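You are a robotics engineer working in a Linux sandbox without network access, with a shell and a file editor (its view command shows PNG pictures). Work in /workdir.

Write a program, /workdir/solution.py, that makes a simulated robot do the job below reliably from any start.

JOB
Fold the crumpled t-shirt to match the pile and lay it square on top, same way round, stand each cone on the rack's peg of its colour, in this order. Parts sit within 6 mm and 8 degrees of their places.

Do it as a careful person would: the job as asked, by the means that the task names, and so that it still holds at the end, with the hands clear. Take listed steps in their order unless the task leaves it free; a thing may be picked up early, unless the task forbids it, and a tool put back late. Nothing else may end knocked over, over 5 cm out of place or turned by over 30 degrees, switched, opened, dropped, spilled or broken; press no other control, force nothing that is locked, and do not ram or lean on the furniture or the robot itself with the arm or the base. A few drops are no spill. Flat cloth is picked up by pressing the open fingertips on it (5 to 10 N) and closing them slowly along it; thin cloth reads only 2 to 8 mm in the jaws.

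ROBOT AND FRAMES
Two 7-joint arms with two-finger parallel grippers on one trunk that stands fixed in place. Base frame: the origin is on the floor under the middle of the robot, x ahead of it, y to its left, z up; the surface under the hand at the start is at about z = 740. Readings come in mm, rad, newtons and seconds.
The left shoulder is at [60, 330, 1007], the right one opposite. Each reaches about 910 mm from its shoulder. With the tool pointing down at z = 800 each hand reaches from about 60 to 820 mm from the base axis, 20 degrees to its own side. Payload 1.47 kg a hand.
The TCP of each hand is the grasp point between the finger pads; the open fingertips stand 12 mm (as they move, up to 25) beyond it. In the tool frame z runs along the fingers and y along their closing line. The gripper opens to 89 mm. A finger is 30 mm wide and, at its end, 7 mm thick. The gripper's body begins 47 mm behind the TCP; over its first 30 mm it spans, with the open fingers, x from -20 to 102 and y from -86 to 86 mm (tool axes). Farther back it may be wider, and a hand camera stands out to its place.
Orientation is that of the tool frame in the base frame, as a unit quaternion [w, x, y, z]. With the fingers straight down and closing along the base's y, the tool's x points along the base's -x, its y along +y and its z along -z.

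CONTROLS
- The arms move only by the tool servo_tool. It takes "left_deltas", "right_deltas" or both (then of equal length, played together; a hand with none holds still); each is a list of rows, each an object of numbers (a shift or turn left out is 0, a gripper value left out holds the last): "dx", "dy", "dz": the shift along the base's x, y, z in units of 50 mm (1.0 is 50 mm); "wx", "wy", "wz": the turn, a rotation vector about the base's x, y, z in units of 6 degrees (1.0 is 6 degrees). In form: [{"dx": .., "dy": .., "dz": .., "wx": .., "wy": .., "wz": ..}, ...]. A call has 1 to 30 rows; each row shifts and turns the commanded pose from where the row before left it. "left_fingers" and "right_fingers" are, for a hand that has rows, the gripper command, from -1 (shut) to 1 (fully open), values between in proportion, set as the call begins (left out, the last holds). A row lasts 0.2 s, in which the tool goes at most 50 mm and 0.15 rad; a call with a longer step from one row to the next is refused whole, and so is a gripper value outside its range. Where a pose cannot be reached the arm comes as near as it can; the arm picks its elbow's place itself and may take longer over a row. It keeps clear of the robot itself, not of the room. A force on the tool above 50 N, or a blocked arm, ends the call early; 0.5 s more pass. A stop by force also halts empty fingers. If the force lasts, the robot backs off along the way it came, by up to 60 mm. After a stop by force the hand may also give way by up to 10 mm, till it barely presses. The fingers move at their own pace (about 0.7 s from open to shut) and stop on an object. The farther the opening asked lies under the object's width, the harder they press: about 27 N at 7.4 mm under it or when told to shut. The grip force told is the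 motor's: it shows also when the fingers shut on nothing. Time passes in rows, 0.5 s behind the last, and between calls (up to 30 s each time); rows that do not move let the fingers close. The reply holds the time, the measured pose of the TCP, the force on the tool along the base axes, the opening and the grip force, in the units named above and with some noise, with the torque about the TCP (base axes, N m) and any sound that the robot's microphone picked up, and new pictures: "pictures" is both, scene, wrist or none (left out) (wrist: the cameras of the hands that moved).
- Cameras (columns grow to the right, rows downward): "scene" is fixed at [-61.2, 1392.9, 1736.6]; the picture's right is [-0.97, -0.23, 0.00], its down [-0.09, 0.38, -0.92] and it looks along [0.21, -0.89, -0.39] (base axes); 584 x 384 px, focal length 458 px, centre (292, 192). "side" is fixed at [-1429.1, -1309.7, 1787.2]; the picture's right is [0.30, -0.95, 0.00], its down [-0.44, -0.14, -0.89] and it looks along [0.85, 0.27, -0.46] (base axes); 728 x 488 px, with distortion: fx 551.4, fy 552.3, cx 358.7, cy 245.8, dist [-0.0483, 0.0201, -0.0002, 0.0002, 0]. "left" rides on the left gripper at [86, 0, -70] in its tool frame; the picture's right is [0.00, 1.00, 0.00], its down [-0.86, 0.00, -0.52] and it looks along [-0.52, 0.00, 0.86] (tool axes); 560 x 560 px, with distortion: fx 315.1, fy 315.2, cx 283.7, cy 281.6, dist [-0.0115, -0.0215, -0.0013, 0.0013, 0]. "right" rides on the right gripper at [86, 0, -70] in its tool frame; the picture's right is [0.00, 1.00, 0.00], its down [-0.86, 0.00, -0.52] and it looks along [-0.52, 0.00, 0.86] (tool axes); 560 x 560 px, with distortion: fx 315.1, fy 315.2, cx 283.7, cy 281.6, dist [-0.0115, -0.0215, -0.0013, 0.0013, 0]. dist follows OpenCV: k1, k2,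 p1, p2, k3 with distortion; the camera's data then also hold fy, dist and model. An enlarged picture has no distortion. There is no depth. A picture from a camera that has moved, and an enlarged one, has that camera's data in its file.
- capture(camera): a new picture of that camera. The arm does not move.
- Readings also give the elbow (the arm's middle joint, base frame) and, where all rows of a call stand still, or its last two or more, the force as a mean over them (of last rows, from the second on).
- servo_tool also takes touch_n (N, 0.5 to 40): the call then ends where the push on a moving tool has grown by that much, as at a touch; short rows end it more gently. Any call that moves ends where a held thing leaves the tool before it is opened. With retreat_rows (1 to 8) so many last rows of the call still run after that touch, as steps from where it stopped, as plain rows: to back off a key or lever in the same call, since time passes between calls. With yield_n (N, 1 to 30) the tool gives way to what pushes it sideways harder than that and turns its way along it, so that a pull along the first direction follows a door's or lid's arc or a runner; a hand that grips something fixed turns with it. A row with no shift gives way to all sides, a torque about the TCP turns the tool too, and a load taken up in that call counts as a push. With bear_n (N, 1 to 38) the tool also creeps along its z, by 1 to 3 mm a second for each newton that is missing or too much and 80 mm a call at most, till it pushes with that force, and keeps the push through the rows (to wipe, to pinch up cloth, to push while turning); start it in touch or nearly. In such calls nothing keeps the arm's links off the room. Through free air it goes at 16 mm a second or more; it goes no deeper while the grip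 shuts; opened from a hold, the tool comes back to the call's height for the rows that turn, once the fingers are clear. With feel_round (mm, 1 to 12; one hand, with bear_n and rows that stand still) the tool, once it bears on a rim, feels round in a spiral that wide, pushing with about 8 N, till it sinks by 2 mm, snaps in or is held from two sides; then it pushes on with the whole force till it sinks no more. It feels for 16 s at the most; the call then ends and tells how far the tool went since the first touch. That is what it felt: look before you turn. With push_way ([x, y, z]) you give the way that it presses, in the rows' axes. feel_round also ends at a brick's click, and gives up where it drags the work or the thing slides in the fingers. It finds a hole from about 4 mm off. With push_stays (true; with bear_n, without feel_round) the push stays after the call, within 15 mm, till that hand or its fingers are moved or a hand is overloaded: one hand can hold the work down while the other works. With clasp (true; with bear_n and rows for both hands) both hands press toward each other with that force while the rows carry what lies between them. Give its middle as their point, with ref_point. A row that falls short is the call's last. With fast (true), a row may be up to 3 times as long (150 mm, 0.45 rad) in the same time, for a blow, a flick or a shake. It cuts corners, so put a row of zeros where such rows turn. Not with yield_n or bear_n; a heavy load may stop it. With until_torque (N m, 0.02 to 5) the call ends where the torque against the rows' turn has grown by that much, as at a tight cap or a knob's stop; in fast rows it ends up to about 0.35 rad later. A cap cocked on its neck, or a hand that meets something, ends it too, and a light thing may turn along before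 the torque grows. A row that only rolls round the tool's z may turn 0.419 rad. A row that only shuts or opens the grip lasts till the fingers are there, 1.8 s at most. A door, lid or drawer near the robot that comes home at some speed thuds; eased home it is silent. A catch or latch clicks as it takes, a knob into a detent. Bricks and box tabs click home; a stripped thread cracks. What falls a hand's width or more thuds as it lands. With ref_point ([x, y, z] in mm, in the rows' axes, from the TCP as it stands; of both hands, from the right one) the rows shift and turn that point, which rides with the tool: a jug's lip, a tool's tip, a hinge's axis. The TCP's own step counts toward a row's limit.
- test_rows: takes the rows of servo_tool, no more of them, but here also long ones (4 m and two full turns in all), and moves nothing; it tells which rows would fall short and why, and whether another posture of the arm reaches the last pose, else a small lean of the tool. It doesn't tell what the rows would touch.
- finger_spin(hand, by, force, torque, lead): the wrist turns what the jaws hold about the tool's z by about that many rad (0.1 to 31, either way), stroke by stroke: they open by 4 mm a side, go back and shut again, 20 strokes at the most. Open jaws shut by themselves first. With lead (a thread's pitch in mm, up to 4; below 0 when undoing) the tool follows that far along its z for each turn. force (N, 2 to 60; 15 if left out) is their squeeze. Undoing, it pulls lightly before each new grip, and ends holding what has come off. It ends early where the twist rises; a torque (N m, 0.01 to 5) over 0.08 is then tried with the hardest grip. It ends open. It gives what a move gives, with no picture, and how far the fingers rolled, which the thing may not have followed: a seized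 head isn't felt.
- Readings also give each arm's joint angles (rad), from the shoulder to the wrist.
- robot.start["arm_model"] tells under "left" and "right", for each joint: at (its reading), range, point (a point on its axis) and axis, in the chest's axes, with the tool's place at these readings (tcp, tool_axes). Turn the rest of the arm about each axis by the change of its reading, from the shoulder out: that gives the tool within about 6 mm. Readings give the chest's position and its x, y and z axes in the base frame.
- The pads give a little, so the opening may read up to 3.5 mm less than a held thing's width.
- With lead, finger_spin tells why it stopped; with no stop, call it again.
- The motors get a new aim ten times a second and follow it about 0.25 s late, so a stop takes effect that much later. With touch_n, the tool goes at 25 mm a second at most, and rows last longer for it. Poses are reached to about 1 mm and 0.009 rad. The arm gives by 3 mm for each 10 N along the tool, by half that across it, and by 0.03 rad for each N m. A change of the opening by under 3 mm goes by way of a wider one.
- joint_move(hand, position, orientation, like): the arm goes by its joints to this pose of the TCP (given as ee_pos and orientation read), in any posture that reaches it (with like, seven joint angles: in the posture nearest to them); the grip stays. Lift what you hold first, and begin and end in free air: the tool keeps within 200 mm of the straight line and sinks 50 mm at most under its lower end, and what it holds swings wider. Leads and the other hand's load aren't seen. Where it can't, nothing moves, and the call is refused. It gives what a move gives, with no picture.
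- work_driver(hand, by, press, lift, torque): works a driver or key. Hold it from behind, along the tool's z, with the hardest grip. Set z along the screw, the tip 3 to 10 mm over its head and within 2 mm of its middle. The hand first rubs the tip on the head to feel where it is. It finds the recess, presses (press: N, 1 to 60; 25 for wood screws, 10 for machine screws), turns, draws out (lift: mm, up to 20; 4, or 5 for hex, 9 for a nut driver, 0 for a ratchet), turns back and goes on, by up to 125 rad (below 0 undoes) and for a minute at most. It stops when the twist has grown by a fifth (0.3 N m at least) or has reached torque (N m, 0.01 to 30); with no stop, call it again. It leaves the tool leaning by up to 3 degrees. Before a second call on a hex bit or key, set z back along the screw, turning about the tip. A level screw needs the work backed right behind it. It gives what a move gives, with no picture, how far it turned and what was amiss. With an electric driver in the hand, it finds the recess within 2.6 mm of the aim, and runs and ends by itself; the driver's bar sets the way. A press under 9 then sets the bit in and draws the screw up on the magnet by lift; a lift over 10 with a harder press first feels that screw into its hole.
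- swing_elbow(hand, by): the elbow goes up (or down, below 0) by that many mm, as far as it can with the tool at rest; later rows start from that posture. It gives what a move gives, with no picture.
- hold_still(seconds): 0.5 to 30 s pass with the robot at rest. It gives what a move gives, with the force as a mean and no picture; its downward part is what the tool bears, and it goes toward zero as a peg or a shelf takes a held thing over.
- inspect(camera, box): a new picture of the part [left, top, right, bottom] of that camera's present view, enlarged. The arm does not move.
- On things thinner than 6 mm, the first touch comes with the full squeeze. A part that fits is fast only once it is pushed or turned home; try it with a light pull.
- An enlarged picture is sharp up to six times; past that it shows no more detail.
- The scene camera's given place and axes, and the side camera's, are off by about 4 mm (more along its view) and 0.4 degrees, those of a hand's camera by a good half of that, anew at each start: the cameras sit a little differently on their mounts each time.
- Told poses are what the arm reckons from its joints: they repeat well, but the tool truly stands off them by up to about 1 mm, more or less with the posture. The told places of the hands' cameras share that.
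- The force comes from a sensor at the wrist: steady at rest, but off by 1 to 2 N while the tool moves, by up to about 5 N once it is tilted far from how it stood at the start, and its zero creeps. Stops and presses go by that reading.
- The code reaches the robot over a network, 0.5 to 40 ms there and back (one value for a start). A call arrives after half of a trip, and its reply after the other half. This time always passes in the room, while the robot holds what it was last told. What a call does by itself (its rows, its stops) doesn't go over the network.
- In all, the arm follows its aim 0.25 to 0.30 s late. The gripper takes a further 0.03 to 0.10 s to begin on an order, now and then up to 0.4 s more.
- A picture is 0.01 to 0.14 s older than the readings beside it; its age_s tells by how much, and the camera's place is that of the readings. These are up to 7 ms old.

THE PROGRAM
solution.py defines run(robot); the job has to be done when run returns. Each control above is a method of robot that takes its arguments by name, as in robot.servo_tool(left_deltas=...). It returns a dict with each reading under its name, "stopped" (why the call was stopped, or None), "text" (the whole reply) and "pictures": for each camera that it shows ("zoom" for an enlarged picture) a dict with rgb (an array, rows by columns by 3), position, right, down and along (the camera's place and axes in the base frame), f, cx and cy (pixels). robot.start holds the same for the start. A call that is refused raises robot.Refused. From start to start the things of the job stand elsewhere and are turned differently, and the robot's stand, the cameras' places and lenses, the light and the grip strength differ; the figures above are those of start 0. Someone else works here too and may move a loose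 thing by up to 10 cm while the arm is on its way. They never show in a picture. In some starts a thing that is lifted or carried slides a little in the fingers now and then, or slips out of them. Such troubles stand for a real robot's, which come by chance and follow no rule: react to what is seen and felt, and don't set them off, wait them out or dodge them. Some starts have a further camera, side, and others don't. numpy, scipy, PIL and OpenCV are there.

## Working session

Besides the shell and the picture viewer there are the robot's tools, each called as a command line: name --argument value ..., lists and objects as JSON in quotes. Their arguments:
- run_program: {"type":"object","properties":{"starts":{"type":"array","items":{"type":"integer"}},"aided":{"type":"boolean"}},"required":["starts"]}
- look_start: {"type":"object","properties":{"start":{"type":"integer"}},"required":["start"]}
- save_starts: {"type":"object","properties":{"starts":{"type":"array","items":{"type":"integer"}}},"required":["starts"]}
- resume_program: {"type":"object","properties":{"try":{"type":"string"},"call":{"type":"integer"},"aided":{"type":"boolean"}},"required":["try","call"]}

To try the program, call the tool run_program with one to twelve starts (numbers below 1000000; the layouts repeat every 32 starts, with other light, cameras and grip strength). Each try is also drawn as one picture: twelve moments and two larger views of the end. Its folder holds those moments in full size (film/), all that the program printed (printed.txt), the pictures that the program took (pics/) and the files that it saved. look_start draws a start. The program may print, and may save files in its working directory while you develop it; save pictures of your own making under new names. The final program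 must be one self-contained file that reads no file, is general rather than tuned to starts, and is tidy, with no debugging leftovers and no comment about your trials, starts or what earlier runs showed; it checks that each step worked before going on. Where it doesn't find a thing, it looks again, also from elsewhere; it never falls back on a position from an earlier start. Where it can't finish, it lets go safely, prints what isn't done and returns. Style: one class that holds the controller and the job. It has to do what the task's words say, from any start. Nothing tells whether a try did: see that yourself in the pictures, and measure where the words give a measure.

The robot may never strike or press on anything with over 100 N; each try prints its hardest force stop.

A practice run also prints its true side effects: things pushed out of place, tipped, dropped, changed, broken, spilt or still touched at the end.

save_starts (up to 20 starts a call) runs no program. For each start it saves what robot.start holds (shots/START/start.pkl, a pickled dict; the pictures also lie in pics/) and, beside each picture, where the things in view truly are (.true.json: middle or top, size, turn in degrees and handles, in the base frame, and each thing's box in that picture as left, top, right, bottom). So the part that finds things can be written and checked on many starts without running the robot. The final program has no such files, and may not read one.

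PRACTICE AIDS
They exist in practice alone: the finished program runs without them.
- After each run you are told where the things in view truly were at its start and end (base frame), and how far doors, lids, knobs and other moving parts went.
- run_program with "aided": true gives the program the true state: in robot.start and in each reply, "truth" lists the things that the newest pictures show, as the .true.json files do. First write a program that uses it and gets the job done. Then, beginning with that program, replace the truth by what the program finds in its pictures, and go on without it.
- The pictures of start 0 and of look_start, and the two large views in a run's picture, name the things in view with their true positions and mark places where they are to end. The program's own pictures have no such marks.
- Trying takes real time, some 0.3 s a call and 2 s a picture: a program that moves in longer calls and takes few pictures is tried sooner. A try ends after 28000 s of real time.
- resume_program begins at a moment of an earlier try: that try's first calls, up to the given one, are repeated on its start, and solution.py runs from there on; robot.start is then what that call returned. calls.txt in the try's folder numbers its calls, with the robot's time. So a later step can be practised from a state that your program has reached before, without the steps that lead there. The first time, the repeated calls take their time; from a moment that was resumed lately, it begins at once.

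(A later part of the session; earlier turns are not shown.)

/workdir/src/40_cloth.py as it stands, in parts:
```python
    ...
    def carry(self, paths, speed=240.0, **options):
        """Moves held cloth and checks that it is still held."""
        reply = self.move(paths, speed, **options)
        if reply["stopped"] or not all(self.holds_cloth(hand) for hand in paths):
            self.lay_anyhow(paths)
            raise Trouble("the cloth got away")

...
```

run_program --starts '[5,8,9,11,14,22,28,17,30,12,24,13]' --aided true

```text
start 5: the program ran to its end; ended at 290 s after 138 calls; force stops 0; side effects: none; picture: runs/019_start5/film.png
truly, at the start (base frame, mm): teal t-shirt middle [800.0, 443.0, 772.0], its own corners (two of the hem, then the upper outer ends) [[725.0, 469.0, 741.0], [795.0, 449.0, 741.0], [808.0, 333.0, 741.0], [778.0, 535.0, 741.0]], the middle of its top edge [869.0, 390.0, 745.0], 20% lying open; peg rack middle [648.0, -407.0, 768.0], turned -60.0 degrees; batch thread cone middle [333.0, -414.0, 785.0], turned -138.0 degrees; batch thread cone middle [376.0, -494.0, 786.0], turned 14.0 degrees; batch thread cone middle [492.0, -535.0, 782.0], turned 59.0 degrees; batch thread cone middle [427.0, -226.0, 782.0], turned -31.0 degrees; batch thread cone middle [478.0, -426.0, 788.0], turned -12.0 degrees; thread board middle [417.0, -375.0, 743.0], turned -90.0 degrees; folded teal t-shirt middle [481.0, 430.0, 798.0], turned -87.0 degrees; folded teal t-shirt middle [487.0, 426.0, 777.0], turned -86.0 degrees; folded teal t-shirt middle [485.0, 431.0, 756.0], turned -88.0 degrees; t-shirt board middle [485.0, 429.0, 743.0], turned -87.0 degrees
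truly, at the end (base frame, mm): teal t-shirt middle [470.0, 425.0, 823.0], its own corners (two of the hem, then the upper outer ends) [[538.0, 487.0, 811.0], [525.0, 419.0, 813.0], [487.0, 389.0, 830.0], [495.0, 422.0, 813.0]], the middle of its top edge [595.0, 437.0, 809.0], 29% lying open; peg rack middle [648.0, -407.0, 768.0], turned -60.0 degrees; batch thread cone middle [333.0, -414.0, 785.0], turned -138.0 degrees; batch thread cone middle [376.0, -494.0, 786.0], turned 14.0 degrees; batch thread cone middle [492.0, -535.0, 782.0], turned 59.0 degrees; batch thread cone middle [427.0, -226.0, 782.0], turned -31.0 degrees; batch thread cone middle [478.0, -426.0, 788.0], turned -12.0 degrees; folded teal t-shirt middle [481.0, 430.0, 798.0], turned -87.0 degrees; folded teal t-shirt middle [487.0, 426.0, 777.0], turned -86.0 degrees; folded teal t-shirt middle [485.0, 431.0, 756.0], turned -88.0 degrees; t-shirt board middle [485.0, 429.0, 743.0], turned -87.0 degrees; elastic spindle middle [487.0, -740.0, 768.0], turned -90.0 degrees; thread board middle [417.0, -375.0, 743.0], turned -90.0 degrees

start 8: the program ran to its end; ended at 290 s after 137 calls; force stops 0; side effects: none; picture: runs/019_start8/film.png
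truly, at the start (base frame, mm): teal t-shirt middle [753.0, 407.0, 772.0], its own corners (two of the hem, then the upper outer ends) [[674.0, 396.0, 741.0], [746.0, 410.0, 741.0], [810.0, 312.0, 741.0], [693.0, 479.0, 741.0]], the middle of its top edge [838.0, 391.0, 745.0], 21% lying open; peg rack middle [670.0, -506.0, 768.0], turned -32.0 degrees; batch thread cone middle [465.0, -563.0, 782.0], turned 157.0 degrees; batch thread cone middle [392.0, -324.0, 788.0], turned -170.0 degrees; batch thread cone middle [438.0, -638.0, 782.0], turned 70.0 degrees; batch thread cone middle [527.0, -347.0, 782.0], turned -80.0 degrees; batch thread cone middle [369.0, -388.0, 788.0], turned 83.0 degrees; thread board middle [417.0, -425.0, 743.0], turned -90.0 degrees; folded teal t-shirt middle [457.0, 350.0, 798.0], turned -92.0 degrees; folded teal t-shirt middle [460.0, 342.0, 777.0], turned -91.0 degrees; folded teal t-shirt middle [461.0, 350.0, 756.0], turned -94.0 degrees; t-shirt board middle [461.0, 349.0, 743.0], turned -92.0 degrees
truly, at the end (base frame, mm): teal t-shirt middle [449.0, 351.0, 822.0], its own corners (two of the hem, then the upper outer ends) [[518.0, 368.0, 825.0], [514.0, 315.0, 816.0], [430.0, 358.0, 813.0], [478.0, 389.0, 820.0]], the middle of its top edge [562.0, 349.0, 810.0], 30% lying open; peg rack middle [670.0, -506.0, 768.0], turned -32.0 degrees; batch thread cone middle [465.0, -563.0, 782.0], turned 157.0 degrees; batch thread cone middle [392.0, -324.0, 788.0], turned -170.0 degrees; batch thread cone middle [438.0, -638.0, 782.0], turned 70.0 degrees; batch thread cone middle [527.0, -347.0, 782.0], turned -80.0 degrees; batch thread cone middle [369.0, -388.0, 788.0], turned 83.0 degrees; folded teal t-shirt middle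 [457.0, 350.0, 798.0], turned -92.0 degrees; folded teal t-shirt middle [460.0, 342.0, 777.0], turned -91.0 degrees; folded teal t-shirt middle [461.0, 350.0, 756.0], turned -94.0 degrees; t-shirt board middle [461.0, 349.0, 743.0], turned -92.0 degrees; thread board middle [417.0, -425.0, 743.0], turned -90.0 degrees; elastic spindle middle [487.0, -790.0, 768.0], turned -90.0 degrees; mailer front wall middle [609.0, -50.0, 501.0], turned to 0.0 degrees (shut 90.0, open 0.0)
truly, parts that move: mailer front wall turns from 90 (shut) to 0 (open) degrees: 0 at the start, 0 to 0 on the way, 0 at the end; mailer right front ear turns from 90 (shut) to 0 (open) degrees: -0 at the start, -0 to -0 on the way, -0 at the end

start 9: the program ran to its end; ended at 261 s after 129 calls; force stops 0; side effects: none; picture: runs/019_start9/film.png
truly, at the start (base frame, mm): teal t-shirt middle [648.0, 185.0, 772.0], its own corners (two of the hem, then the upper outer ends) [[569.0, 180.0, 741.0], [641.0, 188.0, 741.0], [697.0, 86.0, 741.0], [594.0, 262.0, 741.0]], the middle of its top edge [732.0, 161.0, 745.0], 20% lying open; peg rack middle [543.0, -518.0, 768.0], turned -130.0 degrees; batch thread cone middle [300.0, -502.0, 785.0], turned 106.0 degrees; batch thread cone middle [387.0, -506.0, 786.0], turned 4.0 degrees; batch thread cone middle [436.0, -683.0, 782.0], turned -24.0 degrees; batch thread cone middle [470.0, -840.0, 782.0], turned 116.0 degrees; batch thread cone middle [218.0, -605.0, 782.0], turned 12.0 degrees; folded teal t-shirt middle [369.0, 164.0, 798.0], turned -85.0 degrees; folded teal t-shirt middle [376.0, 162.0, 777.0], turned -84.0 degrees; folded teal t-shirt middle [374.0, 165.0, 756.0], turned -86.0 degrees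; t-shirt board middle [374.0, 163.0, 743.0], turned -85.0 degrees; thread board middle [317.0, -625.0, 743.0], turned -90.0 degrees
truly, at the end (base frame, mm): teal t-shirt middle [357.0, 162.0, 820.0], its own corners (two of the hem, then the upper outer ends) [[455.0, 304.0, 788.0], [486.0, 82.0, 823.0], [346.0, 190.0, 815.0], [363.0, 146.0, 822.0]], the middle of its top edge [455.0, 158.0, 814.0], 30% lying open; peg rack middle [543.0, -518.0, 768.0], turned -130.0 degrees; batch thread cone middle [300.0, -502.0, 785.0], turned 106.0 degrees; batch thread cone middle [387.0, -506.0, 786.0], turned 4.0 degrees; batch thread cone middle [436.0, -683.0, 782.0], turned -24.0 degrees; batch thread cone middle [470.0, -840.0, 782.0], turned 116.0 degrees; batch thread cone middle [218.0, -605.0, 782.0], turned 12.0 degrees; folded teal t-shirt middle [376.0, 162.0, 777.0], turned -84.0 degrees; folded teal t-shirt middle [369.0, 166.0, 798.0], turned -84.0 degrees; folded teal t-shirt middle [374.0, 165.0, 756.0], turned -86.0 degrees; t-shirt board middle [374.0, 163.0, 743.0], turned -85.0 degrees; thread board middle [317.0, -625.0, 743.0], turned -90.0 degrees

start 11: the program ran to its end; ended at 286 s after 139 calls; force stops 0; side effects: none; picture: runs/019_start11/film.png
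truly, at the start (base frame, mm): teal t-shirt middle [663.0, 536.0, 772.0], its own corners (two of the hem, then the upper outer ends) [[592.0, 500.0, 741.0], [655.0, 537.0, 741.0], [747.0, 465.0, 741.0], [582.0, 585.0, 741.0]], the middle of its top edge [749.0, 548.0, 745.0], 20% lying open; peg rack middle [527.0, -266.0, 768.0], turned -71.0 degrees; batch thread cone middle [343.0, -164.0, 782.0], turned -12.0 degrees; batch thread cone middle [306.0, -300.0, 788.0], turned 66.0 degrees; batch thread cone middle [264.0, -227.0, 788.0], turned -23.0 degrees; batch thread cone middle [516.0, -479.0, 782.0], turned -173.0 degrees; batch thread cone middle [442.0, -450.0, 782.0], turned 100.0 degrees; thread board middle [317.0, -325.0, 743.0], turned -90.0 degrees; folded teal t-shirt middle [350.0, 471.0, 798.0], turned -93.0 degrees; folded teal t-shirt middle [354.0, 463.0, 777.0], turned -92.0 degrees; folded teal t-shirt middle [355.0, 471.0, 756.0], turned -94.0 degrees; t-shirt board middle [355.0, 470.0, 743.0], turned -93.0 degrees
truly, at the end (base frame, mm): teal t-shirt middle [345.0, 472.0, 823.0], its own corners (two of the hem, then the upper outer ends) [[414.0, 501.0, 812.0], [413.0, 443.0, 811.0], [349.0, 445.0, 824.0], [363.0, 492.0, 814.0]], the middle of its top edge [461.0, 470.0, 810.0], 29% lying open; peg rack middle [527.0, -266.0, 768.0], turned -71.0 degrees; batch thread cone middle [343.0, -164.0, 782.0], turned -12.0 degrees; batch thread cone middle [306.0, -300.0, 788.0], turned 66.0 degrees; batch thread cone middle [264.0, -227.0, 788.0], turned -23.0 degrees; batch thread cone middle [516.0, -479.0, 782.0], turned -173.0 degrees; batch thread cone middle [442.0, -450.0, 782.0], turned 100.0 degrees; folded teal t-shirt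 middle [350.0, 471.0, 798.0], turned -93.0 degrees; folded teal t-shirt middle [354.0, 463.0, 777.0], turned -92.0 degrees; folded teal t-shirt middle [355.0, 471.0, 756.0], turned -94.0 degrees; t-shirt board middle [355.0, 470.0, 743.0], turned -93.0 degrees; elastic spindle middle [387.0, -690.0, 768.0], turned -90.0 degrees; hemmed pair of shorts middle [582.0, -625.0, 771.0], its own corners (two of the hem, then the upper outer ends) [[567.0, -607.0, 741.0], [569.0, -689.0, 741.0], [633.0, -685.0, 743.0], [634.0, -564.0, 742.0]], the middle of its top edge [644.0, -623.0, 741.0], 16% lying open

start 14: the program ran to its end; ended at 251 s after 124 calls; force stops 0; side effects: none; picture: runs/019_start14/film.png
truly, at the start (base frame, mm): teal t-shirt middle [713.0, 476.0, 772.0], its own corners (two of the hem, then the upper outer ends) [[636.0, 495.0, 741.0], [708.0, 482.0, 741.0], [732.0, 367.0, 741.0], [684.0, 566.0, 741.0]], the middle of its top edge [787.0, 430.0, 745.0], 20% lying open; peg rack middle [603.0, -389.0, 768.0], turned 113.0 degrees; batch thread cone middle [303.0, -245.0, 786.0], turned -120.0 degrees; batch thread cone middle [295.0, -506.0, 782.0], turned 18.0 degrees; batch thread cone middle [305.0, -402.0, 786.0], turned -86.0 degrees; batch thread cone middle [410.0, -534.0, 782.0], turned -93.0 degrees; batch thread cone middle [451.0, -408.0, 788.0], turned 170.0 degrees; thread board middle [380.0, -351.0, 743.0], turned -81.0 degrees; folded teal t-shirt middle [420.0, 408.0, 798.0], turned -80.0 degrees; folded teal t-shirt middle [427.0, 407.0, 777.0], turned -79.0 degrees; folded teal t-shirt middle [425.0, 409.0, 756.0], turned -82.0 degrees; t-shirt board middle [425.0, 407.0, 743.0], turned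 -80.0 degrees
truly, at the end (base frame, mm): teal t-shirt middle [402.0, 404.0, 823.0], its own corners (two of the hem, then the upper outer ends) [[459.0, 462.0, 811.0], [475.0, 360.0, 819.0], [430.0, 428.0, 827.0], [431.0, 367.0, 819.0]], the middle of its top edge [522.0, 425.0, 810.0], 28% lying open; peg rack middle [603.0, -389.0, 768.0], turned 113.0 degrees; batch thread cone middle [303.0, -245.0, 786.0], turned -120.0 degrees; batch thread cone middle [295.0, -506.0, 782.0], turned 18.0 degrees; batch thread cone middle [305.0, -402.0, 786.0], turned -86.0 degrees; batch thread cone middle [410.0, -534.0, 782.0], turned -93.0 degrees; batch thread cone middle [451.0, -408.0, 788.0], turned 170.0 degrees; folded teal t-shirt middle [420.0, 408.0, 798.0], turned -80.0 degrees; folded teal t-shirt middle [426.0, 407.0, 777.0], turned -79.0 degrees; folded teal t-shirt middle [425.0, 409.0, 756.0], turned -82.0 degrees; t-shirt board middle [425.0, 407.0, 743.0], turned -80.0 degrees; elastic spindle middle [437.0, -740.0, 768.0], turned -90.0 degrees
truly, parts that move: mailer right inner wall turns from 90 (shut) to 0 (open) degrees: 0 at the start, 0 to 0 on the way, 0 at the end

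start 22: the program ran to its end; ended at 276 s after 127 calls; force stops 0; side effects: none; picture: runs/019_start22/film.png
truly, at the start (base frame, mm): teal t-shirt middle [745.0, 364.0, 772.0], its own corners (two of the hem, then the upper outer ends) [[666.0, 368.0, 741.0], [738.0, 369.0, 741.0], [784.0, 261.0, 741.0], [698.0, 446.0, 741.0]], the middle of its top edge [826.0, 333.0, 745.0], 20% lying open; peg rack middle [616.0, -372.0, 768.0], turned -124.0 degrees; batch thread cone middle [372.0, -322.0, 782.0], turned 53.0 degrees; batch thread cone middle [365.0, -469.0, 788.0], turned -110.0 degrees; batch thread cone middle [349.0, -401.0, 788.0], turned 60.0 degrees; batch thread cone middle [273.0, -538.0, 782.0], turned -80.0 degrees; batch thread cone middle [487.0, -660.0, 782.0], turned -104.0 degrees; thread board middle [367.0, -475.0, 743.0], turned -90.0 degrees; folded teal t-shirt middle [417.0, 324.0, 798.0], turned -104.0 degrees; folded teal t-shirt middle [418.0, 311.0, 777.0], turned -103.0 degrees
truly, at the end (base frame, mm): teal t-shirt middle [401.0, 316.0, 820.0], its own corners (two of the hem, then the upper outer ends) [[474.0, 358.0, 810.0], [455.0, 256.0, 819.0], [453.0, 303.0, 822.0], [464.0, 362.0, 818.0]], the middle of its top edge [522.0, 272.0, 809.0], 33% lying open; peg rack middle [616.0, -372.0, 768.0], turned -124.0 degrees; batch thread cone middle [372.0, -322.0, 782.0], turned 53.0 degrees; batch thread cone middle [365.0, -469.0, 788.0], turned -110.0 degrees; batch thread cone middle [349.0, -401.0, 788.0], turned 60.0 degrees; batch thread cone middle [273.0, -538.0, 782.0], turned -80.0 degrees; batch thread cone middle [487.0, -660.0, 782.0], turned -104.0 degrees; folded teal t-shirt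 middle [417.0, 324.0, 798.0], turned -104.0 degrees; folded teal t-shirt middle [418.0, 311.0, 777.0], turned -103.0 degrees; folded teal t-shirt middle [422.0, 323.0, 756.0], turned -105.0 degrees; t-shirt board middle [421.0, 322.0, 743.0], turned -104.0 degrees; thread board middle [367.0, -475.0, 743.0], turned -90.0 degrees; elastic spindle middle [437.0, -840.0, 768.0], turned -90.0 degrees

start 28: the program ran to its end; ended at 290 s after 143 calls; force stops 0; side effects: none; picture: runs/019_start28/film.png
truly, at the start (base frame, mm): teal t-shirt middle [706.0, 592.0, 772.0], its own corners (two of the hem, then the upper outer ends) [[631.0, 568.0, 741.0], [699.0, 594.0, 741.0], [779.0, 509.0, 741.0], [634.0, 653.0, 741.0]], the middle of its top edge [793.0, 591.0, 745.0], 21% lying open; peg rack middle [607.0, -251.0, 768.0], turned -154.0 degrees; batch thread cone middle [348.0, -216.0, 788.0], turned 84.0 degrees; batch thread cone middle [262.0, -357.0, 782.0], turned -76.0 degrees; batch thread cone middle [313.0, -85.0, 782.0], turned 167.0 degrees; batch thread cone middle [476.0, -449.0, 782.0], turned -29.0 degrees; batch thread cone middle [493.0, -319.0, 764.0], turned 70.0 degrees; thread board middle [373.0, -286.0, 743.0], turned -93.0 degrees
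truly, at the end (base frame, mm): teal t-shirt middle [421.0, 509.0, 823.0], its own corners (two of the hem, then the upper outer ends) [[521.0, 588.0, 808.0], [527.0, 465.0, 820.0], [398.0, 498.0, 813.0], [427.0, 514.0, 828.0]], the middle of its top edge [521.0, 543.0, 815.0], 27% lying open; peg rack middle [607.0, -251.0, 768.0], turned -154.0 degrees; batch thread cone middle [348.0, -216.0, 788.0], turned 84.0 degrees; batch thread cone middle [262.0, -357.0, 782.0], turned -76.0 degrees; batch thread cone middle [313.0, -85.0, 782.0], turned 167.0 degrees; batch thread cone middle [476.0, -449.0, 782.0], turned -29.0 degrees; batch thread cone middle [493.0, -319.0, 764.0], turned 70.0 degrees; folded teal t-shirt middle [426.0, 508.0, 798.0], turned -85.0 degrees; folded teal t-shirt middle [432.0, 506.0, 777.0], turned -84.0 degrees; folded teal t-shirt middle [430.0, 508.0, 756.0], turned -86.0 degrees; t-shirt board middle [430.0, 507.0, 743.0], turned -85.0 degrees; elastic spindle middle [437.0, -640.0, 768.0], turned -90.0 degrees; stock thread cone middle [320.0, -1030.0, 1205.0], turned 90.0 degrees

start 17: the program ran to its end; ended at 310 s after 154 calls; force stops 0; side effects: none; picture: runs/019_start17/film.png
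truly, at the start (base frame, mm): teal t-shirt middle [790.0, 410.0, 772.0], its own corners (two of the hem, then the upper outer ends) [[714.0, 432.0, 741.0], [785.0, 416.0, 741.0], [803.0, 301.0, 741.0], [764.0, 501.0, 741.0]], the middle of its top edge [861.0, 361.0, 745.0], 20% lying open; peg rack middle [676.0, -446.0, 768.0], turned 102.0 degrees; batch thread cone middle [345.0, -484.0, 782.0], turned -6.0 degrees; batch thread cone middle [429.0, -502.0, 788.0], turned -69.0 degrees; batch thread cone middle [547.0, -492.0, 782.0], turned -54.0 degrees; batch thread cone middle [396.0, -268.0, 756.0], turned 175.0 degrees; batch thread cone middle [412.0, -598.0, 782.0], turned -69.0 degrees; thread board middle [433.0, -438.0, 743.0], turned -94.0 degrees; folded teal t-shirt middle [453.0, 357.0, 798.0], turned -90.0 degrees; folded teal t-shirt middle [459.0, 351.0, 777.0], turned -89.0 degrees; folded teal t-shirt middle [457.0, 357.0, 756.0], turned -92.0 degrees; t-shirt board middle [457.0, 356.0, 743.0], turned -90.0 degrees
truly, at the end (base frame, mm): teal t-shirt middle [432.0, 354.0, 825.0], its own corners (two of the hem, then the upper outer ends) [[513.0, 417.0, 817.0], [518.0, 313.0, 814.0], [404.0, 315.0, 816.0], [440.0, 353.0, 817.0]], the middle of its top edge [544.0, 358.0, 812.0], 27% lying open; peg rack middle [676.0, -446.0, 768.0], turned 102.0 degrees; batch thread cone middle [345.0, -484.0, 782.0], turned -6.0 degrees; batch thread cone middle [429.0, -502.0, 788.0], turned -69.0 degrees; batch thread cone middle [547.0, -492.0, 782.0], turned -54.0 degrees; batch thread cone middle [396.0, -268.0, 756.0], turned 175.0 degrees; batch thread cone middle [412.0, -598.0, 782.0], turned -69.0 degrees; folded teal t-shirt middle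 [459.0, 351.0, 777.0], turned -89.0 degrees; folded teal t-shirt middle [453.0, 359.0, 798.0], turned -90.0 degrees; folded teal t-shirt middle [457.0, 357.0, 756.0], turned -92.0 degrees; t-shirt board middle [457.0, 356.0, 743.0], turned -90.0 degrees; thread board middle [433.0, -438.0, 743.0], turned -94.0 degrees; elastic spindle middle [487.0, -790.0, 768.0], turned -90.0 degrees; mailer front wall middle [609.0, -50.0, 501.0], turned to 0.0 degrees (shut 90.0, open 0.0)
truly, parts that move: mailer front wall turns from 90 (shut) to 0 (open) degrees: 0 at the start, 0 to 0 on the way, 0 at the end; mailer right front ear turns from 90 (shut) to 0 (open) degrees: -0 at the start, -0 to -0 on the way, -0 at the end

start 30: the program ran to its end; ended at 294 s after 131 calls; force stops 0; side effects: none; picture: runs/019_start30/film.png
truly, at the start (base frame, mm): teal t-shirt middle [646.0, 654.0, 772.0], its own corners (two of the hem, then the upper outer ends) [[567.0, 653.0, 741.0], [640.0, 658.0, 741.0], [691.0, 554.0, 741.0], [595.0, 734.0, 741.0]], the middle of its top edge [729.0, 628.0, 745.0], 21% lying open; peg rack middle [554.0, -91.0, 768.0], turned 67.0 degrees; batch thread cone middle [284.0, -105.0, 786.0], turned 166.0 degrees; batch thread cone middle [414.0, -353.0, 782.0], turned -165.0 degrees; batch thread cone middle [324.0, -382.0, 782.0], turned 16.0 degrees; batch thread cone middle [284.0, -223.0, 788.0], turned 174.0 degrees; batch thread cone middle [221.0, -124.0, 782.0], turned 85.0 degrees; thread board middle [317.0, -225.0, 743.0], turned -90.0 degrees; folded teal t-shirt middle [378.0, 578.0, 798.0], turned -85.0 degrees; folded teal t-shirt middle [385.0, 576.0, 777.0], turned -84.0 degrees; folded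 teal t-shirt middle [383.0, 579.0, 756.0], turned -86.0 degrees
truly, at the end (base frame, mm): teal t-shirt middle [435.0, 596.0, 834.0], its own corners (two of the hem, then the upper outer ends) [[486.0, 634.0, 809.0], [465.0, 533.0, 811.0], [426.0, 608.0, 824.0], [444.0, 542.0, 835.0]], the middle of its top edge [500.0, 593.0, 766.0], 19% lying open; peg rack middle [554.0, -91.0, 768.0], turned 67.0 degrees; batch thread cone middle [284.0, -105.0, 786.0], turned 166.0 degrees; batch thread cone middle [414.0, -353.0, 782.0], turned -165.0 degrees; batch thread cone middle [324.0, -382.0, 782.0], turned 16.0 degrees; batch thread cone middle [284.0, -223.0, 788.0], turned 174.0 degrees; batch thread cone middle [221.0, -124.0, 782.0], turned 85.0 degrees; folded teal t-shirt middle [378.0, 578.0, 798.0], turned -85.0 degrees; folded teal t-shirt middle [385.0, 576.0, 777.0], turned -84.0 degrees; folded teal t-shirt middle [383.0, 579.0, 756.0], turned -86.0 degrees; t-shirt board middle [383.0, 577.0, 743.0], turned -85.0 degrees; elastic spindle middle [387.0, -590.0, 768.0], turned -90.0 degrees; stock thread cone middle [270.0, -980.0, 1205.0], turned 90.0 degrees; stock thread cone middle [155.0, -980.0, 1205.0], turned -170.0 degrees; hemmed pair of shorts middle [581.0, -525.0, 771.0], its own corners (two of the hem, then the upper outer ends) [[567.0, -507.0, 741.0], [569.0, -589.0, 741.0], [633.0, -585.0, 743.0], [634.0, -464.0, 742.0]], the middle of its top edge [644.0, -523.0, 741.0], 16% lying open

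start 12: the program ran to its end; ended at 268 s after 127 calls; force stops 0; side effects: none; picture: runs/019_start12/film.png
truly, at the start (base frame, mm): teal t-shirt middle [725.0, 581.0, 772.0], its own corners (two of the hem, then the upper outer ends) [[651.0, 554.0, 741.0], [718.0, 582.0, 741.0], [800.0, 500.0, 741.0], [651.0, 639.0, 741.0]], the middle of its top edge [812.0, 583.0, 745.0], 21% lying open; peg rack middle [589.0, -339.0, 768.0], turned -1.0 degrees; batch thread cone middle [261.0, -397.0, 782.0], turned -94.0 degrees; batch thread cone middle [323.0, -418.0, 782.0], turned 9.0 degrees; batch thread cone middle [489.0, -499.0, 782.0], turned 84.0 degrees; batch thread cone middle [406.0, -198.0, 788.0], turned -136.0 degrees; batch thread cone middle [578.0, -116.0, 782.0], turned -26.0 degrees; thread board middle [367.0, -275.0, 743.0], turned -90.0 degrees; folded teal t-shirt middle [430.0, 485.0, 798.0], turned -94.0 degrees; folded teal t-shirt middle [433.0, 476.0, 777.0], turned -93.0 degrees
truly, at the end (base frame, mm): teal t-shirt middle [417.0, 476.0, 824.0], its own corners (two of the hem, then the upper outer ends) [[490.0, 525.0, 817.0], [499.0, 459.0, 817.0], [418.0, 459.0, 819.0], [461.0, 510.0, 814.0]], the middle of its top edge [528.0, 469.0, 810.0], 27% lying open; peg rack middle [589.0, -339.0, 768.0], turned -1.0 degrees; batch thread cone middle [261.0, -397.0, 782.0], turned -94.0 degrees; batch thread cone middle [323.0, -418.0, 782.0], turned 9.0 degrees; batch thread cone middle [489.0, -499.0, 782.0], turned 84.0 degrees; batch thread cone middle [406.0, -198.0, 788.0], turned -136.0 degrees; batch thread cone middle [578.0, -116.0, 782.0], turned -26.0 degrees; folded teal t-shirt middle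 [430.0, 485.0, 798.0], turned -94.0 degrees; folded teal t-shirt middle [433.0, 476.0, 777.0], turned -93.0 degrees; folded teal t-shirt middle [435.0, 485.0, 756.0], turned -95.0 degrees; t-shirt board middle [434.0, 484.0, 743.0], turned -94.0 degrees; elastic spindle middle [437.0, -640.0, 768.0], turned -90.0 degrees; stock thread cone middle [320.0, -1030.0, 1205.0], turned 90.0 degrees; stock thread cone middle [205.0, -1030.0, 1205.0], turned -170.0 degrees

start 24: the program ran to its end; ended at 241 s after 122 calls; force stops 0; side effects: none; picture: runs/019_start24/film.png
truly, at the start (base frame, mm): teal t-shirt middle [825.0, 309.0, 772.0], its own corners (two of the hem, then the upper outer ends) [[749.0, 333.0, 741.0], [820.0, 315.0, 741.0], [836.0, 199.0, 741.0], [801.0, 400.0, 741.0]], the middle of its top edge [895.0, 258.0, 745.0], 21% lying open; peg rack middle [721.0, -456.0, 768.0], turned -33.0 degrees; batch thread cone middle [366.0, -528.0, 782.0], turned -22.0 degrees; batch thread cone middle [490.0, -534.0, 788.0], turned 26.0 degrees; batch thread cone middle [511.0, -440.0, 788.0], turned -46.0 degrees; batch thread cone middle [589.0, -719.0, 782.0], turned 75.0 degrees; batch thread cone middle [446.0, -362.0, 782.0], turned 117.0 degrees; folded teal t-shirt middle [494.0, 258.0, 798.0], turned -89.0 degrees; folded teal t-shirt middle [500.0, 253.0, 777.0], turned -87.0 degrees; folded teal t-shirt middle [499.0, 258.0, 756.0], turned -90.0 degrees; t-shirt board middle [498.0, 256.0, 743.0], turned -89.0 degrees; thread board middle [467.0, -525.0, 743.0], turned -90.0 degrees; elastic spindle middle [537.0, -890.0, 768.0], turned -90.0 degrees
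truly, at the end (base frame, mm): teal t-shirt middle [488.0, 254.0, 821.0], its own corners (two of the hem, then the upper outer ends) [[609.0, 353.0, 817.0], [606.0, 163.0, 806.0], [501.0, 276.0, 813.0], [467.0, 254.0, 823.0]], the middle of its top edge [587.0, 272.0, 824.0], 30% lying open; peg rack middle [721.0, -456.0, 768.0], turned -33.0 degrees; batch thread cone middle [366.0, -528.0, 782.0], turned -22.0 degrees; batch thread cone middle [490.0, -534.0, 788.0], turned 26.0 degrees; batch thread cone middle [511.0, -440.0, 788.0], turned -46.0 degrees; batch thread cone middle [589.0, -719.0, 782.0], turned 75.0 degrees; batch thread cone middle [446.0, -362.0, 782.0], turned 117.0 degrees; folded teal t-shirt middle [494.0, 258.0, 798.0], turned -89.0 degrees; folded teal t-shirt middle [500.0, 253.0, 777.0], turned -87.0 degrees; folded teal t-shirt middle [499.0, 258.0, 756.0], turned -90.0 degrees; t-shirt board middle [498.0, 256.0, 743.0], turned -89.0 degrees; thread board middle [467.0, -525.0, 743.0], turned -90.0 degrees

start 13: the program ran to its end; ended at 296 s after 136 calls; force stops 0; side effects: none; picture: runs/019_start13/film.png
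truly, at the start (base frame, mm): teal t-shirt middle [691.0, 151.0, 772.0], its own corners (two of the hem, then the upper outer ends) [[613.0, 135.0, 741.0], [684.0, 153.0, 741.0], [753.0, 60.0, 741.0], [626.0, 219.0, 741.0]], the middle of its top edge [777.0, 139.0, 745.0], 21% lying open; peg rack middle [598.0, -675.0, 768.0], turned 176.0 degrees; batch thread cone middle [448.0, -535.0, 786.0], turned 112.0 degrees; batch thread cone middle [370.0, -838.0, 782.0], turned -174.0 degrees; batch thread cone middle [349.0, -487.0, 756.0], turned 7.0 degrees; batch thread cone middle [565.0, -524.0, 782.0], turned 112.0 degrees; batch thread cone middle [522.0, -853.0, 782.0], turned 33.0 degrees; folded teal t-shirt middle [417.0, 111.0, 798.0], turned -83.0 degrees; folded teal t-shirt middle [424.0, 110.0, 777.0], turned -82.0 degrees; folded teal t-shirt middle [422.0, 112.0, 756.0], turned -84.0 degrees; t-shirt board middle [422.0, 110.0, 743.0], turned -83.0 degrees; thread board middle [382.0, -656.0, 743.0], turned -90.0 degrees
truly, at the end (base frame, mm): teal t-shirt middle [413.0, 113.0, 824.0], its own corners (two of the hem, then the upper outer ends) [[493.0, 157.0, 819.0], [504.0, 82.0, 825.0], [418.0, 138.0, 821.0], [395.0, 102.0, 819.0]], the middle of its top edge [514.0, 125.0, 815.0], 26% lying open; peg rack middle [598.0, -675.0, 768.0], turned 176.0 degrees; batch thread cone middle [448.0, -535.0, 786.0], turned 112.0 degrees; batch thread cone middle [370.0, -838.0, 782.0], turned -174.0 degrees; batch thread cone middle [349.0, -487.0, 756.0], turned 7.0 degrees; batch thread cone middle [565.0, -524.0, 782.0], turned 112.0 degrees; batch thread cone middle [522.0, -853.0, 782.0], turned 33.0 degrees; folded teal t-shirt middle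 [418.0, 111.0, 798.0], turned -83.0 degrees; folded teal t-shirt middle [424.0, 110.0, 777.0], turned -82.0 degrees; folded teal t-shirt middle [422.0, 112.0, 756.0], turned -84.0 degrees; t-shirt board middle [422.0, 110.0, 743.0], turned -83.0 degrees; thread board middle [382.0, -656.0, 743.0], turned -90.0 degrees; mailer front wall middle [559.0, -300.0, 501.0], turned to 0.0 degrees (shut 90.0, open 0.0)
truly, parts that move: mailer front wall turns from 90 (shut) to 0 (open) degrees: 0 at the start, 0 to 0 on the way, 0 at the end; mailer right front ear turns from 90 (shut) to 0 (open) degrees: -0 at the start, -0 to -0 on the way, -0 at the end; mailer right outer wall turns from 90 (shut) to 0 (open) degrees: 0 at the start, 0 to 0 on the way, 0 at the end; mailer right inner wall turns from 90 (shut) to 0 (open) degrees: 0 at the start, 0 to 0 on the way, 0 at the end
```

```bash
cd /workdir; C=6 python3 dev/grid.py 019 300 d_lay2 d_spread h_pile
```

```text
(1800, 1800, 3)
```

View /workdir/dev/v.jpg

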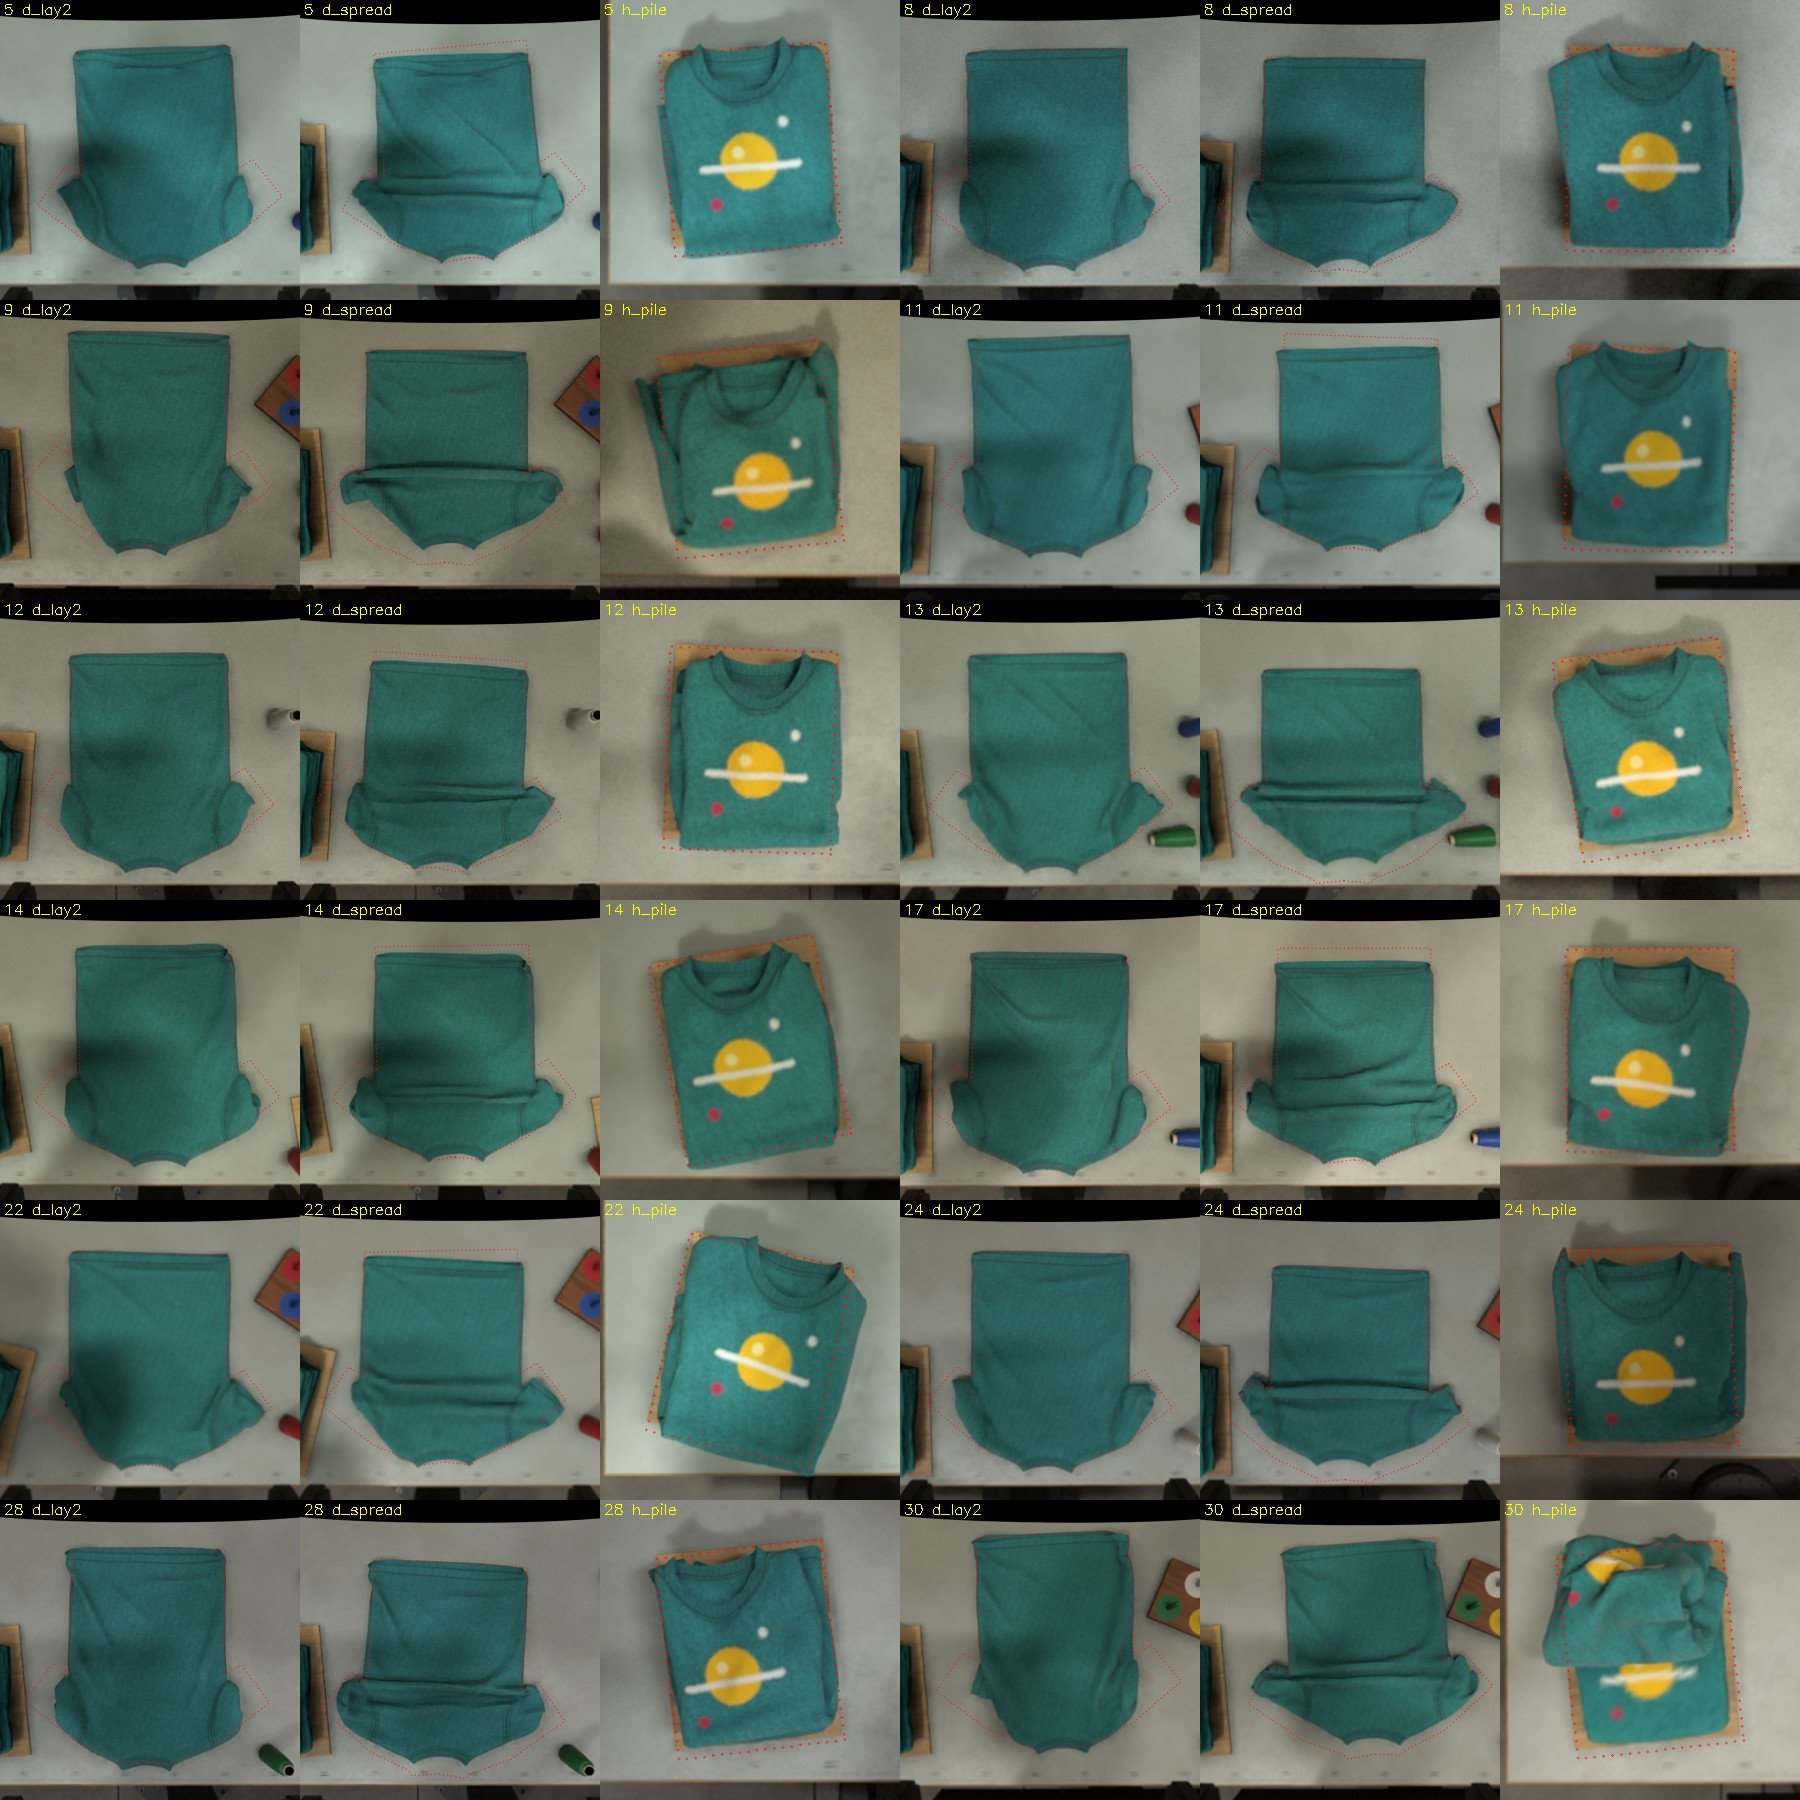

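```bash
cd /workdir
C=9 python3 dev/grid.py 019 215 e_half f_sides g_pack; for s in 5 8 9 11 12 13 14 17 22 24 28 30; do echo -n "$s: "; grep -E '^hems' runs/019_start$s/log.txt | wc -l | tr '\n' ' '; grep -E '^(pack)' runs/019_start$s/log.txt | sed -E 's/.*\)\), array//' | tr '\n' ' '; grep -E '^== (g|h)' runs/019_start$s/log.txt | sed -E "s/.*'top_z': ([0-9.]+).*/\1/" | tr '\n' ' '; grep variant runs/019_start$s/log.txt | sed -E "s/'peel': \[[^]]*\], //" | cut -c8-150; done; sed -n '/^pack/,$p' runs/019_start30/log.txt | cut -c1-230 | sed -n 7,13p
```

```text
(860, 1935, 3)
5: 1 ([220.27558203, 175.81587921])) 791.0 848.0  0 {'twist': 1.3, 'half_fold': 86, 'half_hem': 88, 'skew': 0.0, 'spread_up': 0.3, 'spread_z': 30.0}
8: 2 ([206.83465982, 184.08479399])) 797.0 845.0  1 {'twist': 1.3, 'half_fold': 90, 'half_hem': 88, 'skew': 0.0, 'spread_up': 0.6, 'spread_z': 14.0}
9: 1 ([198.67673375, 176.55545336])) 823.0 850.0  2 {'twist': 1.3, 'half_fold': 86, 'half_hem': 88, 'skew': -0.1, 'spread_up': 1.0, 'spread_z': 40.0}
11: 2 ([219.129675  , 177.73941899])) 788.0 850.0  3 {'twist': 1.9, 'half_fold': 90, 'half_hem': 88, 'skew': 0.1, 'spread_up': 0.6, 'spread_z': 40.0}
12: 1 ([210.39681761, 174.03428765])) 790.0 847.0  9 {'twist': 1.3, 'half_fold': 90, 'half_hem': 88, 'skew': 0.0, 'spread_up': 0.6, 'spread_z': 14.0}
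13: 2 ([190.34580723, 171.83001246])) 801.0 853.0  11 {'twist': 1.9, 'half_fold': 90, 'half_hem': 88, 'skew': 0.1, 'spread_up': 0.6, 'spread_z': 40.0}
14: 1 ([227.87954082, 166.37095989])) 782.0 849.0  4 {'twist': 1.3, 'half_fold': 86, 'half_hem': 88, 'skew': 0.0, 'spread_up': 0.3, 'spread_z': 30.0}
17: 3 ([209.99273126, 175.58322806])) 790.0 851.0  7 {'twist': 1.9, 'half_fold': 90, 'half_hem': 88, 'skew': 0.1, 'spread_up': 0.6, 'spread_z': 40.0}
22: 1 ([226.2015005 , 165.63865064])) 802.0 848.0  5 {'twist': 1.3, 'half_fold': 90, 'half_hem': 88, 'skew': 0.0, 'spread_up': 0.6, 'spread_z': 14.0}
24: 1 ([196.20949598, 180.69884877])) 789.0 844.0  10 {'twist': 1.3, 'half_fold': 86, 'half_hem': 88, 'skew': -0.1, 'spread_up': 1.0, 'spread_z': 40.0}
28: 2 ([199.89998595, 168.84631949])) 792.0 850.0  6 {'twist': 1.3, 'half_fold': 86, 'half_hem': 88, 'skew': -0.1, 'spread_up': 1.0, 'spread_z': 40.0}
30: 1 ([206.11427544, 177.05347368])) 787.0 909.0  8 {'twist': 1.3, 'half_fold': 86, 'half_hem': 88, 'skew': 0.0, 'spread_up': 0.3, 'spread_z': 30.0}
#122 se25 t276 | L 494,624,1039 y276 l1,-15 w6.8 F0,-7,0 J-1.3,0.4,0.8 | R 488,467,1030 y-264 l24,66 w6.4 F-2,10,-1 J1.0,1.3,0.3  ['right SHORT: row 22 (row 22: the arm is stretched; short by 10.0 mm and 0.017 rad)']
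#123 se16 t278 | L 439,655,987 y276 l2,-15 w6.8 F0,-7,0 J-0.4,0.2,-0.5 | R 438,494,986 y-264 l23,69 w6.4 F-2,9,-1 J1.1,1.4,0.3  ['right SHORT: row 4 (row 4: the arm is stretched; short by 11.0 mm and 0.0 rad)']
#124 se1 t280 | L 441,652,988 y276 l2,-15 w24.1 F-0,-0,0 J-0.4,0.2,-0.5 | R 438,494,985 y-263 l23,69 w24.4 F-2,3,-0 J1.1,1.4,0.3  
#125 se10 t281 | L 431,658,986 y276 l2,-14 w24.1 F0,-0,0 J-0.4,0.2,-0.5 | R 434,492,983 y-264 l26,76 w24.4 F-3,4,-0 J1.1,1.5,0.6  ['right SHORT: row 2 (row 2: the arm is stretched; short by 4.0 mm and 0.122 rad)']
#126 se13 t286 | R 302,-620,1100 y-214 l-0,0 w24.4 F-0,-0,0 J-2.0,1.3,2.4  
#127 se6 t288 | L 315,578,1189 y180 l15,-0 w88.8 F0,-1,-0 J-0.2,-0.6,-0.4 | R 300,-620,1099 y-214 l0,0 w24.4 F-0,-0,1 J-2.0,1.3,2.4  
#128 jo0 t292 | R 300,-620,1100 y-215 l0,0 w24.4 F0,-0,-0 J-0.9,-0.3,-0.0  
```

View /workdir/dev/v.jpg

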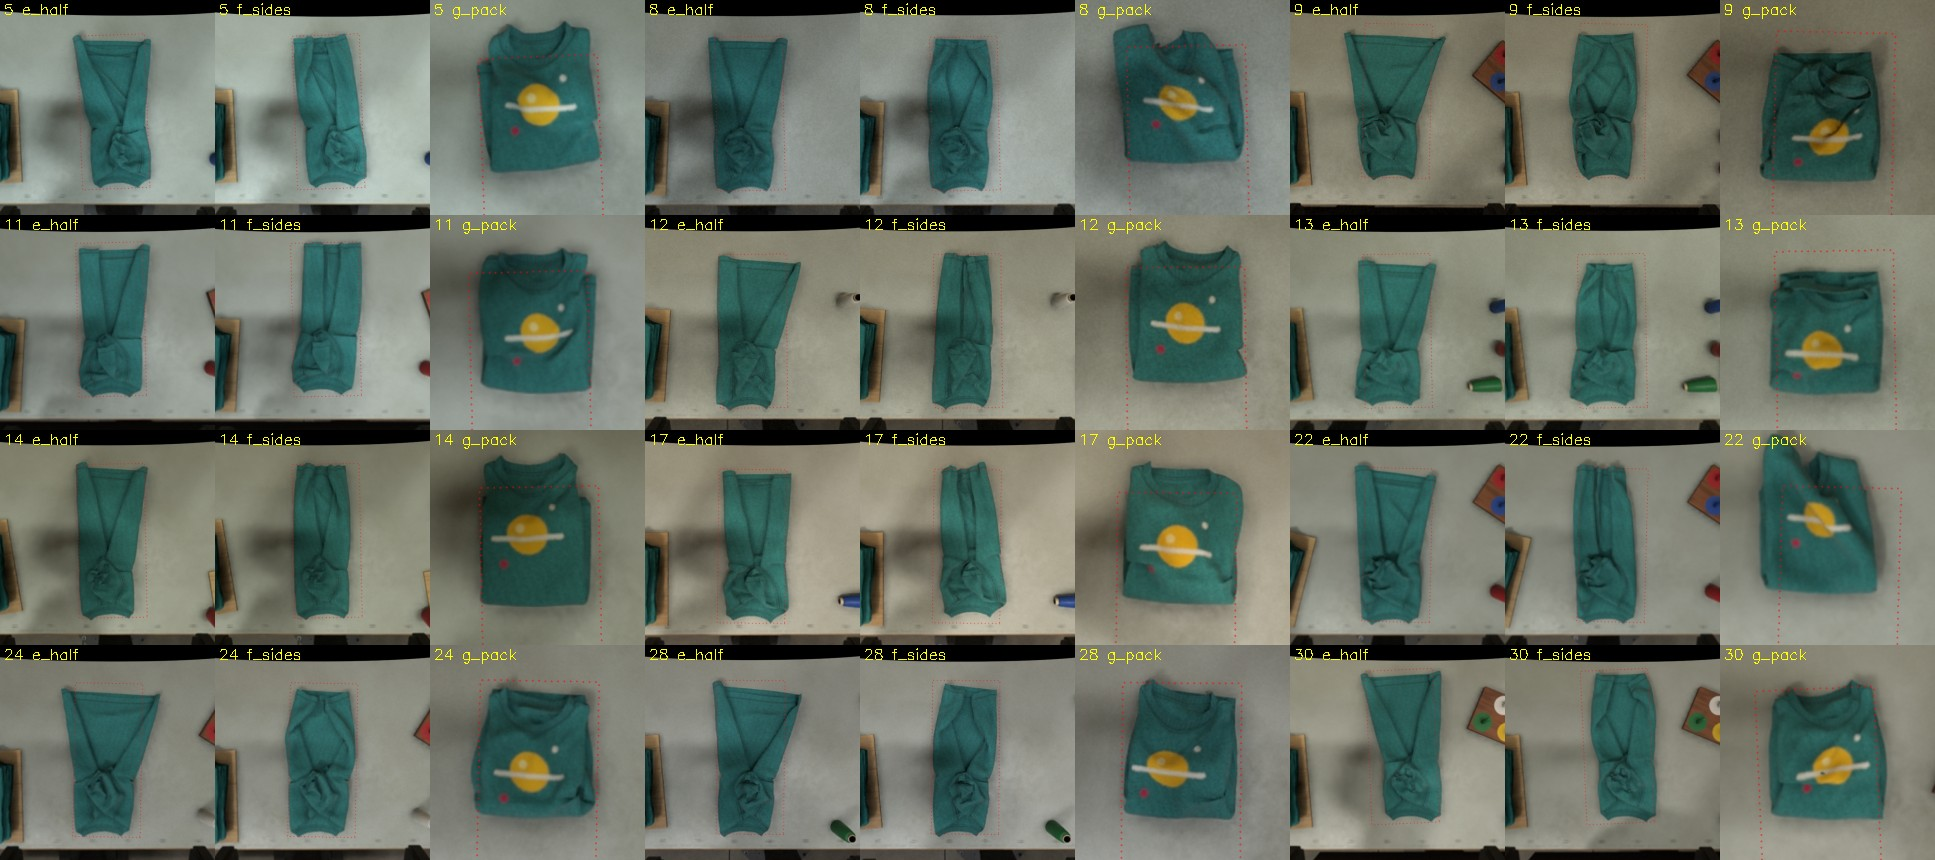

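```bash
cd /workdir && python3 - <<'E'
import cv2,numpy as np
rows=[]
for s in (11,14,5,22):
    r=[]
    for n in ('c_lay1b' if s==11 else 'c_lay1','d_lay2','d_spread'):
        im=cv2.imread(f'runs/019_start{s}/{n}.png')
        im=im[20:320,20:580] if n[0]=='c' else im[290:590,20:580]
        r.append(np.clip(im*1.25,0,255).astype(np.uint8))
    rows.append(np.hstack(r))
cv2.imwrite('dev/v.jpg',np.vstack(rows),[1,92])
E
```

```text
(no output)
```

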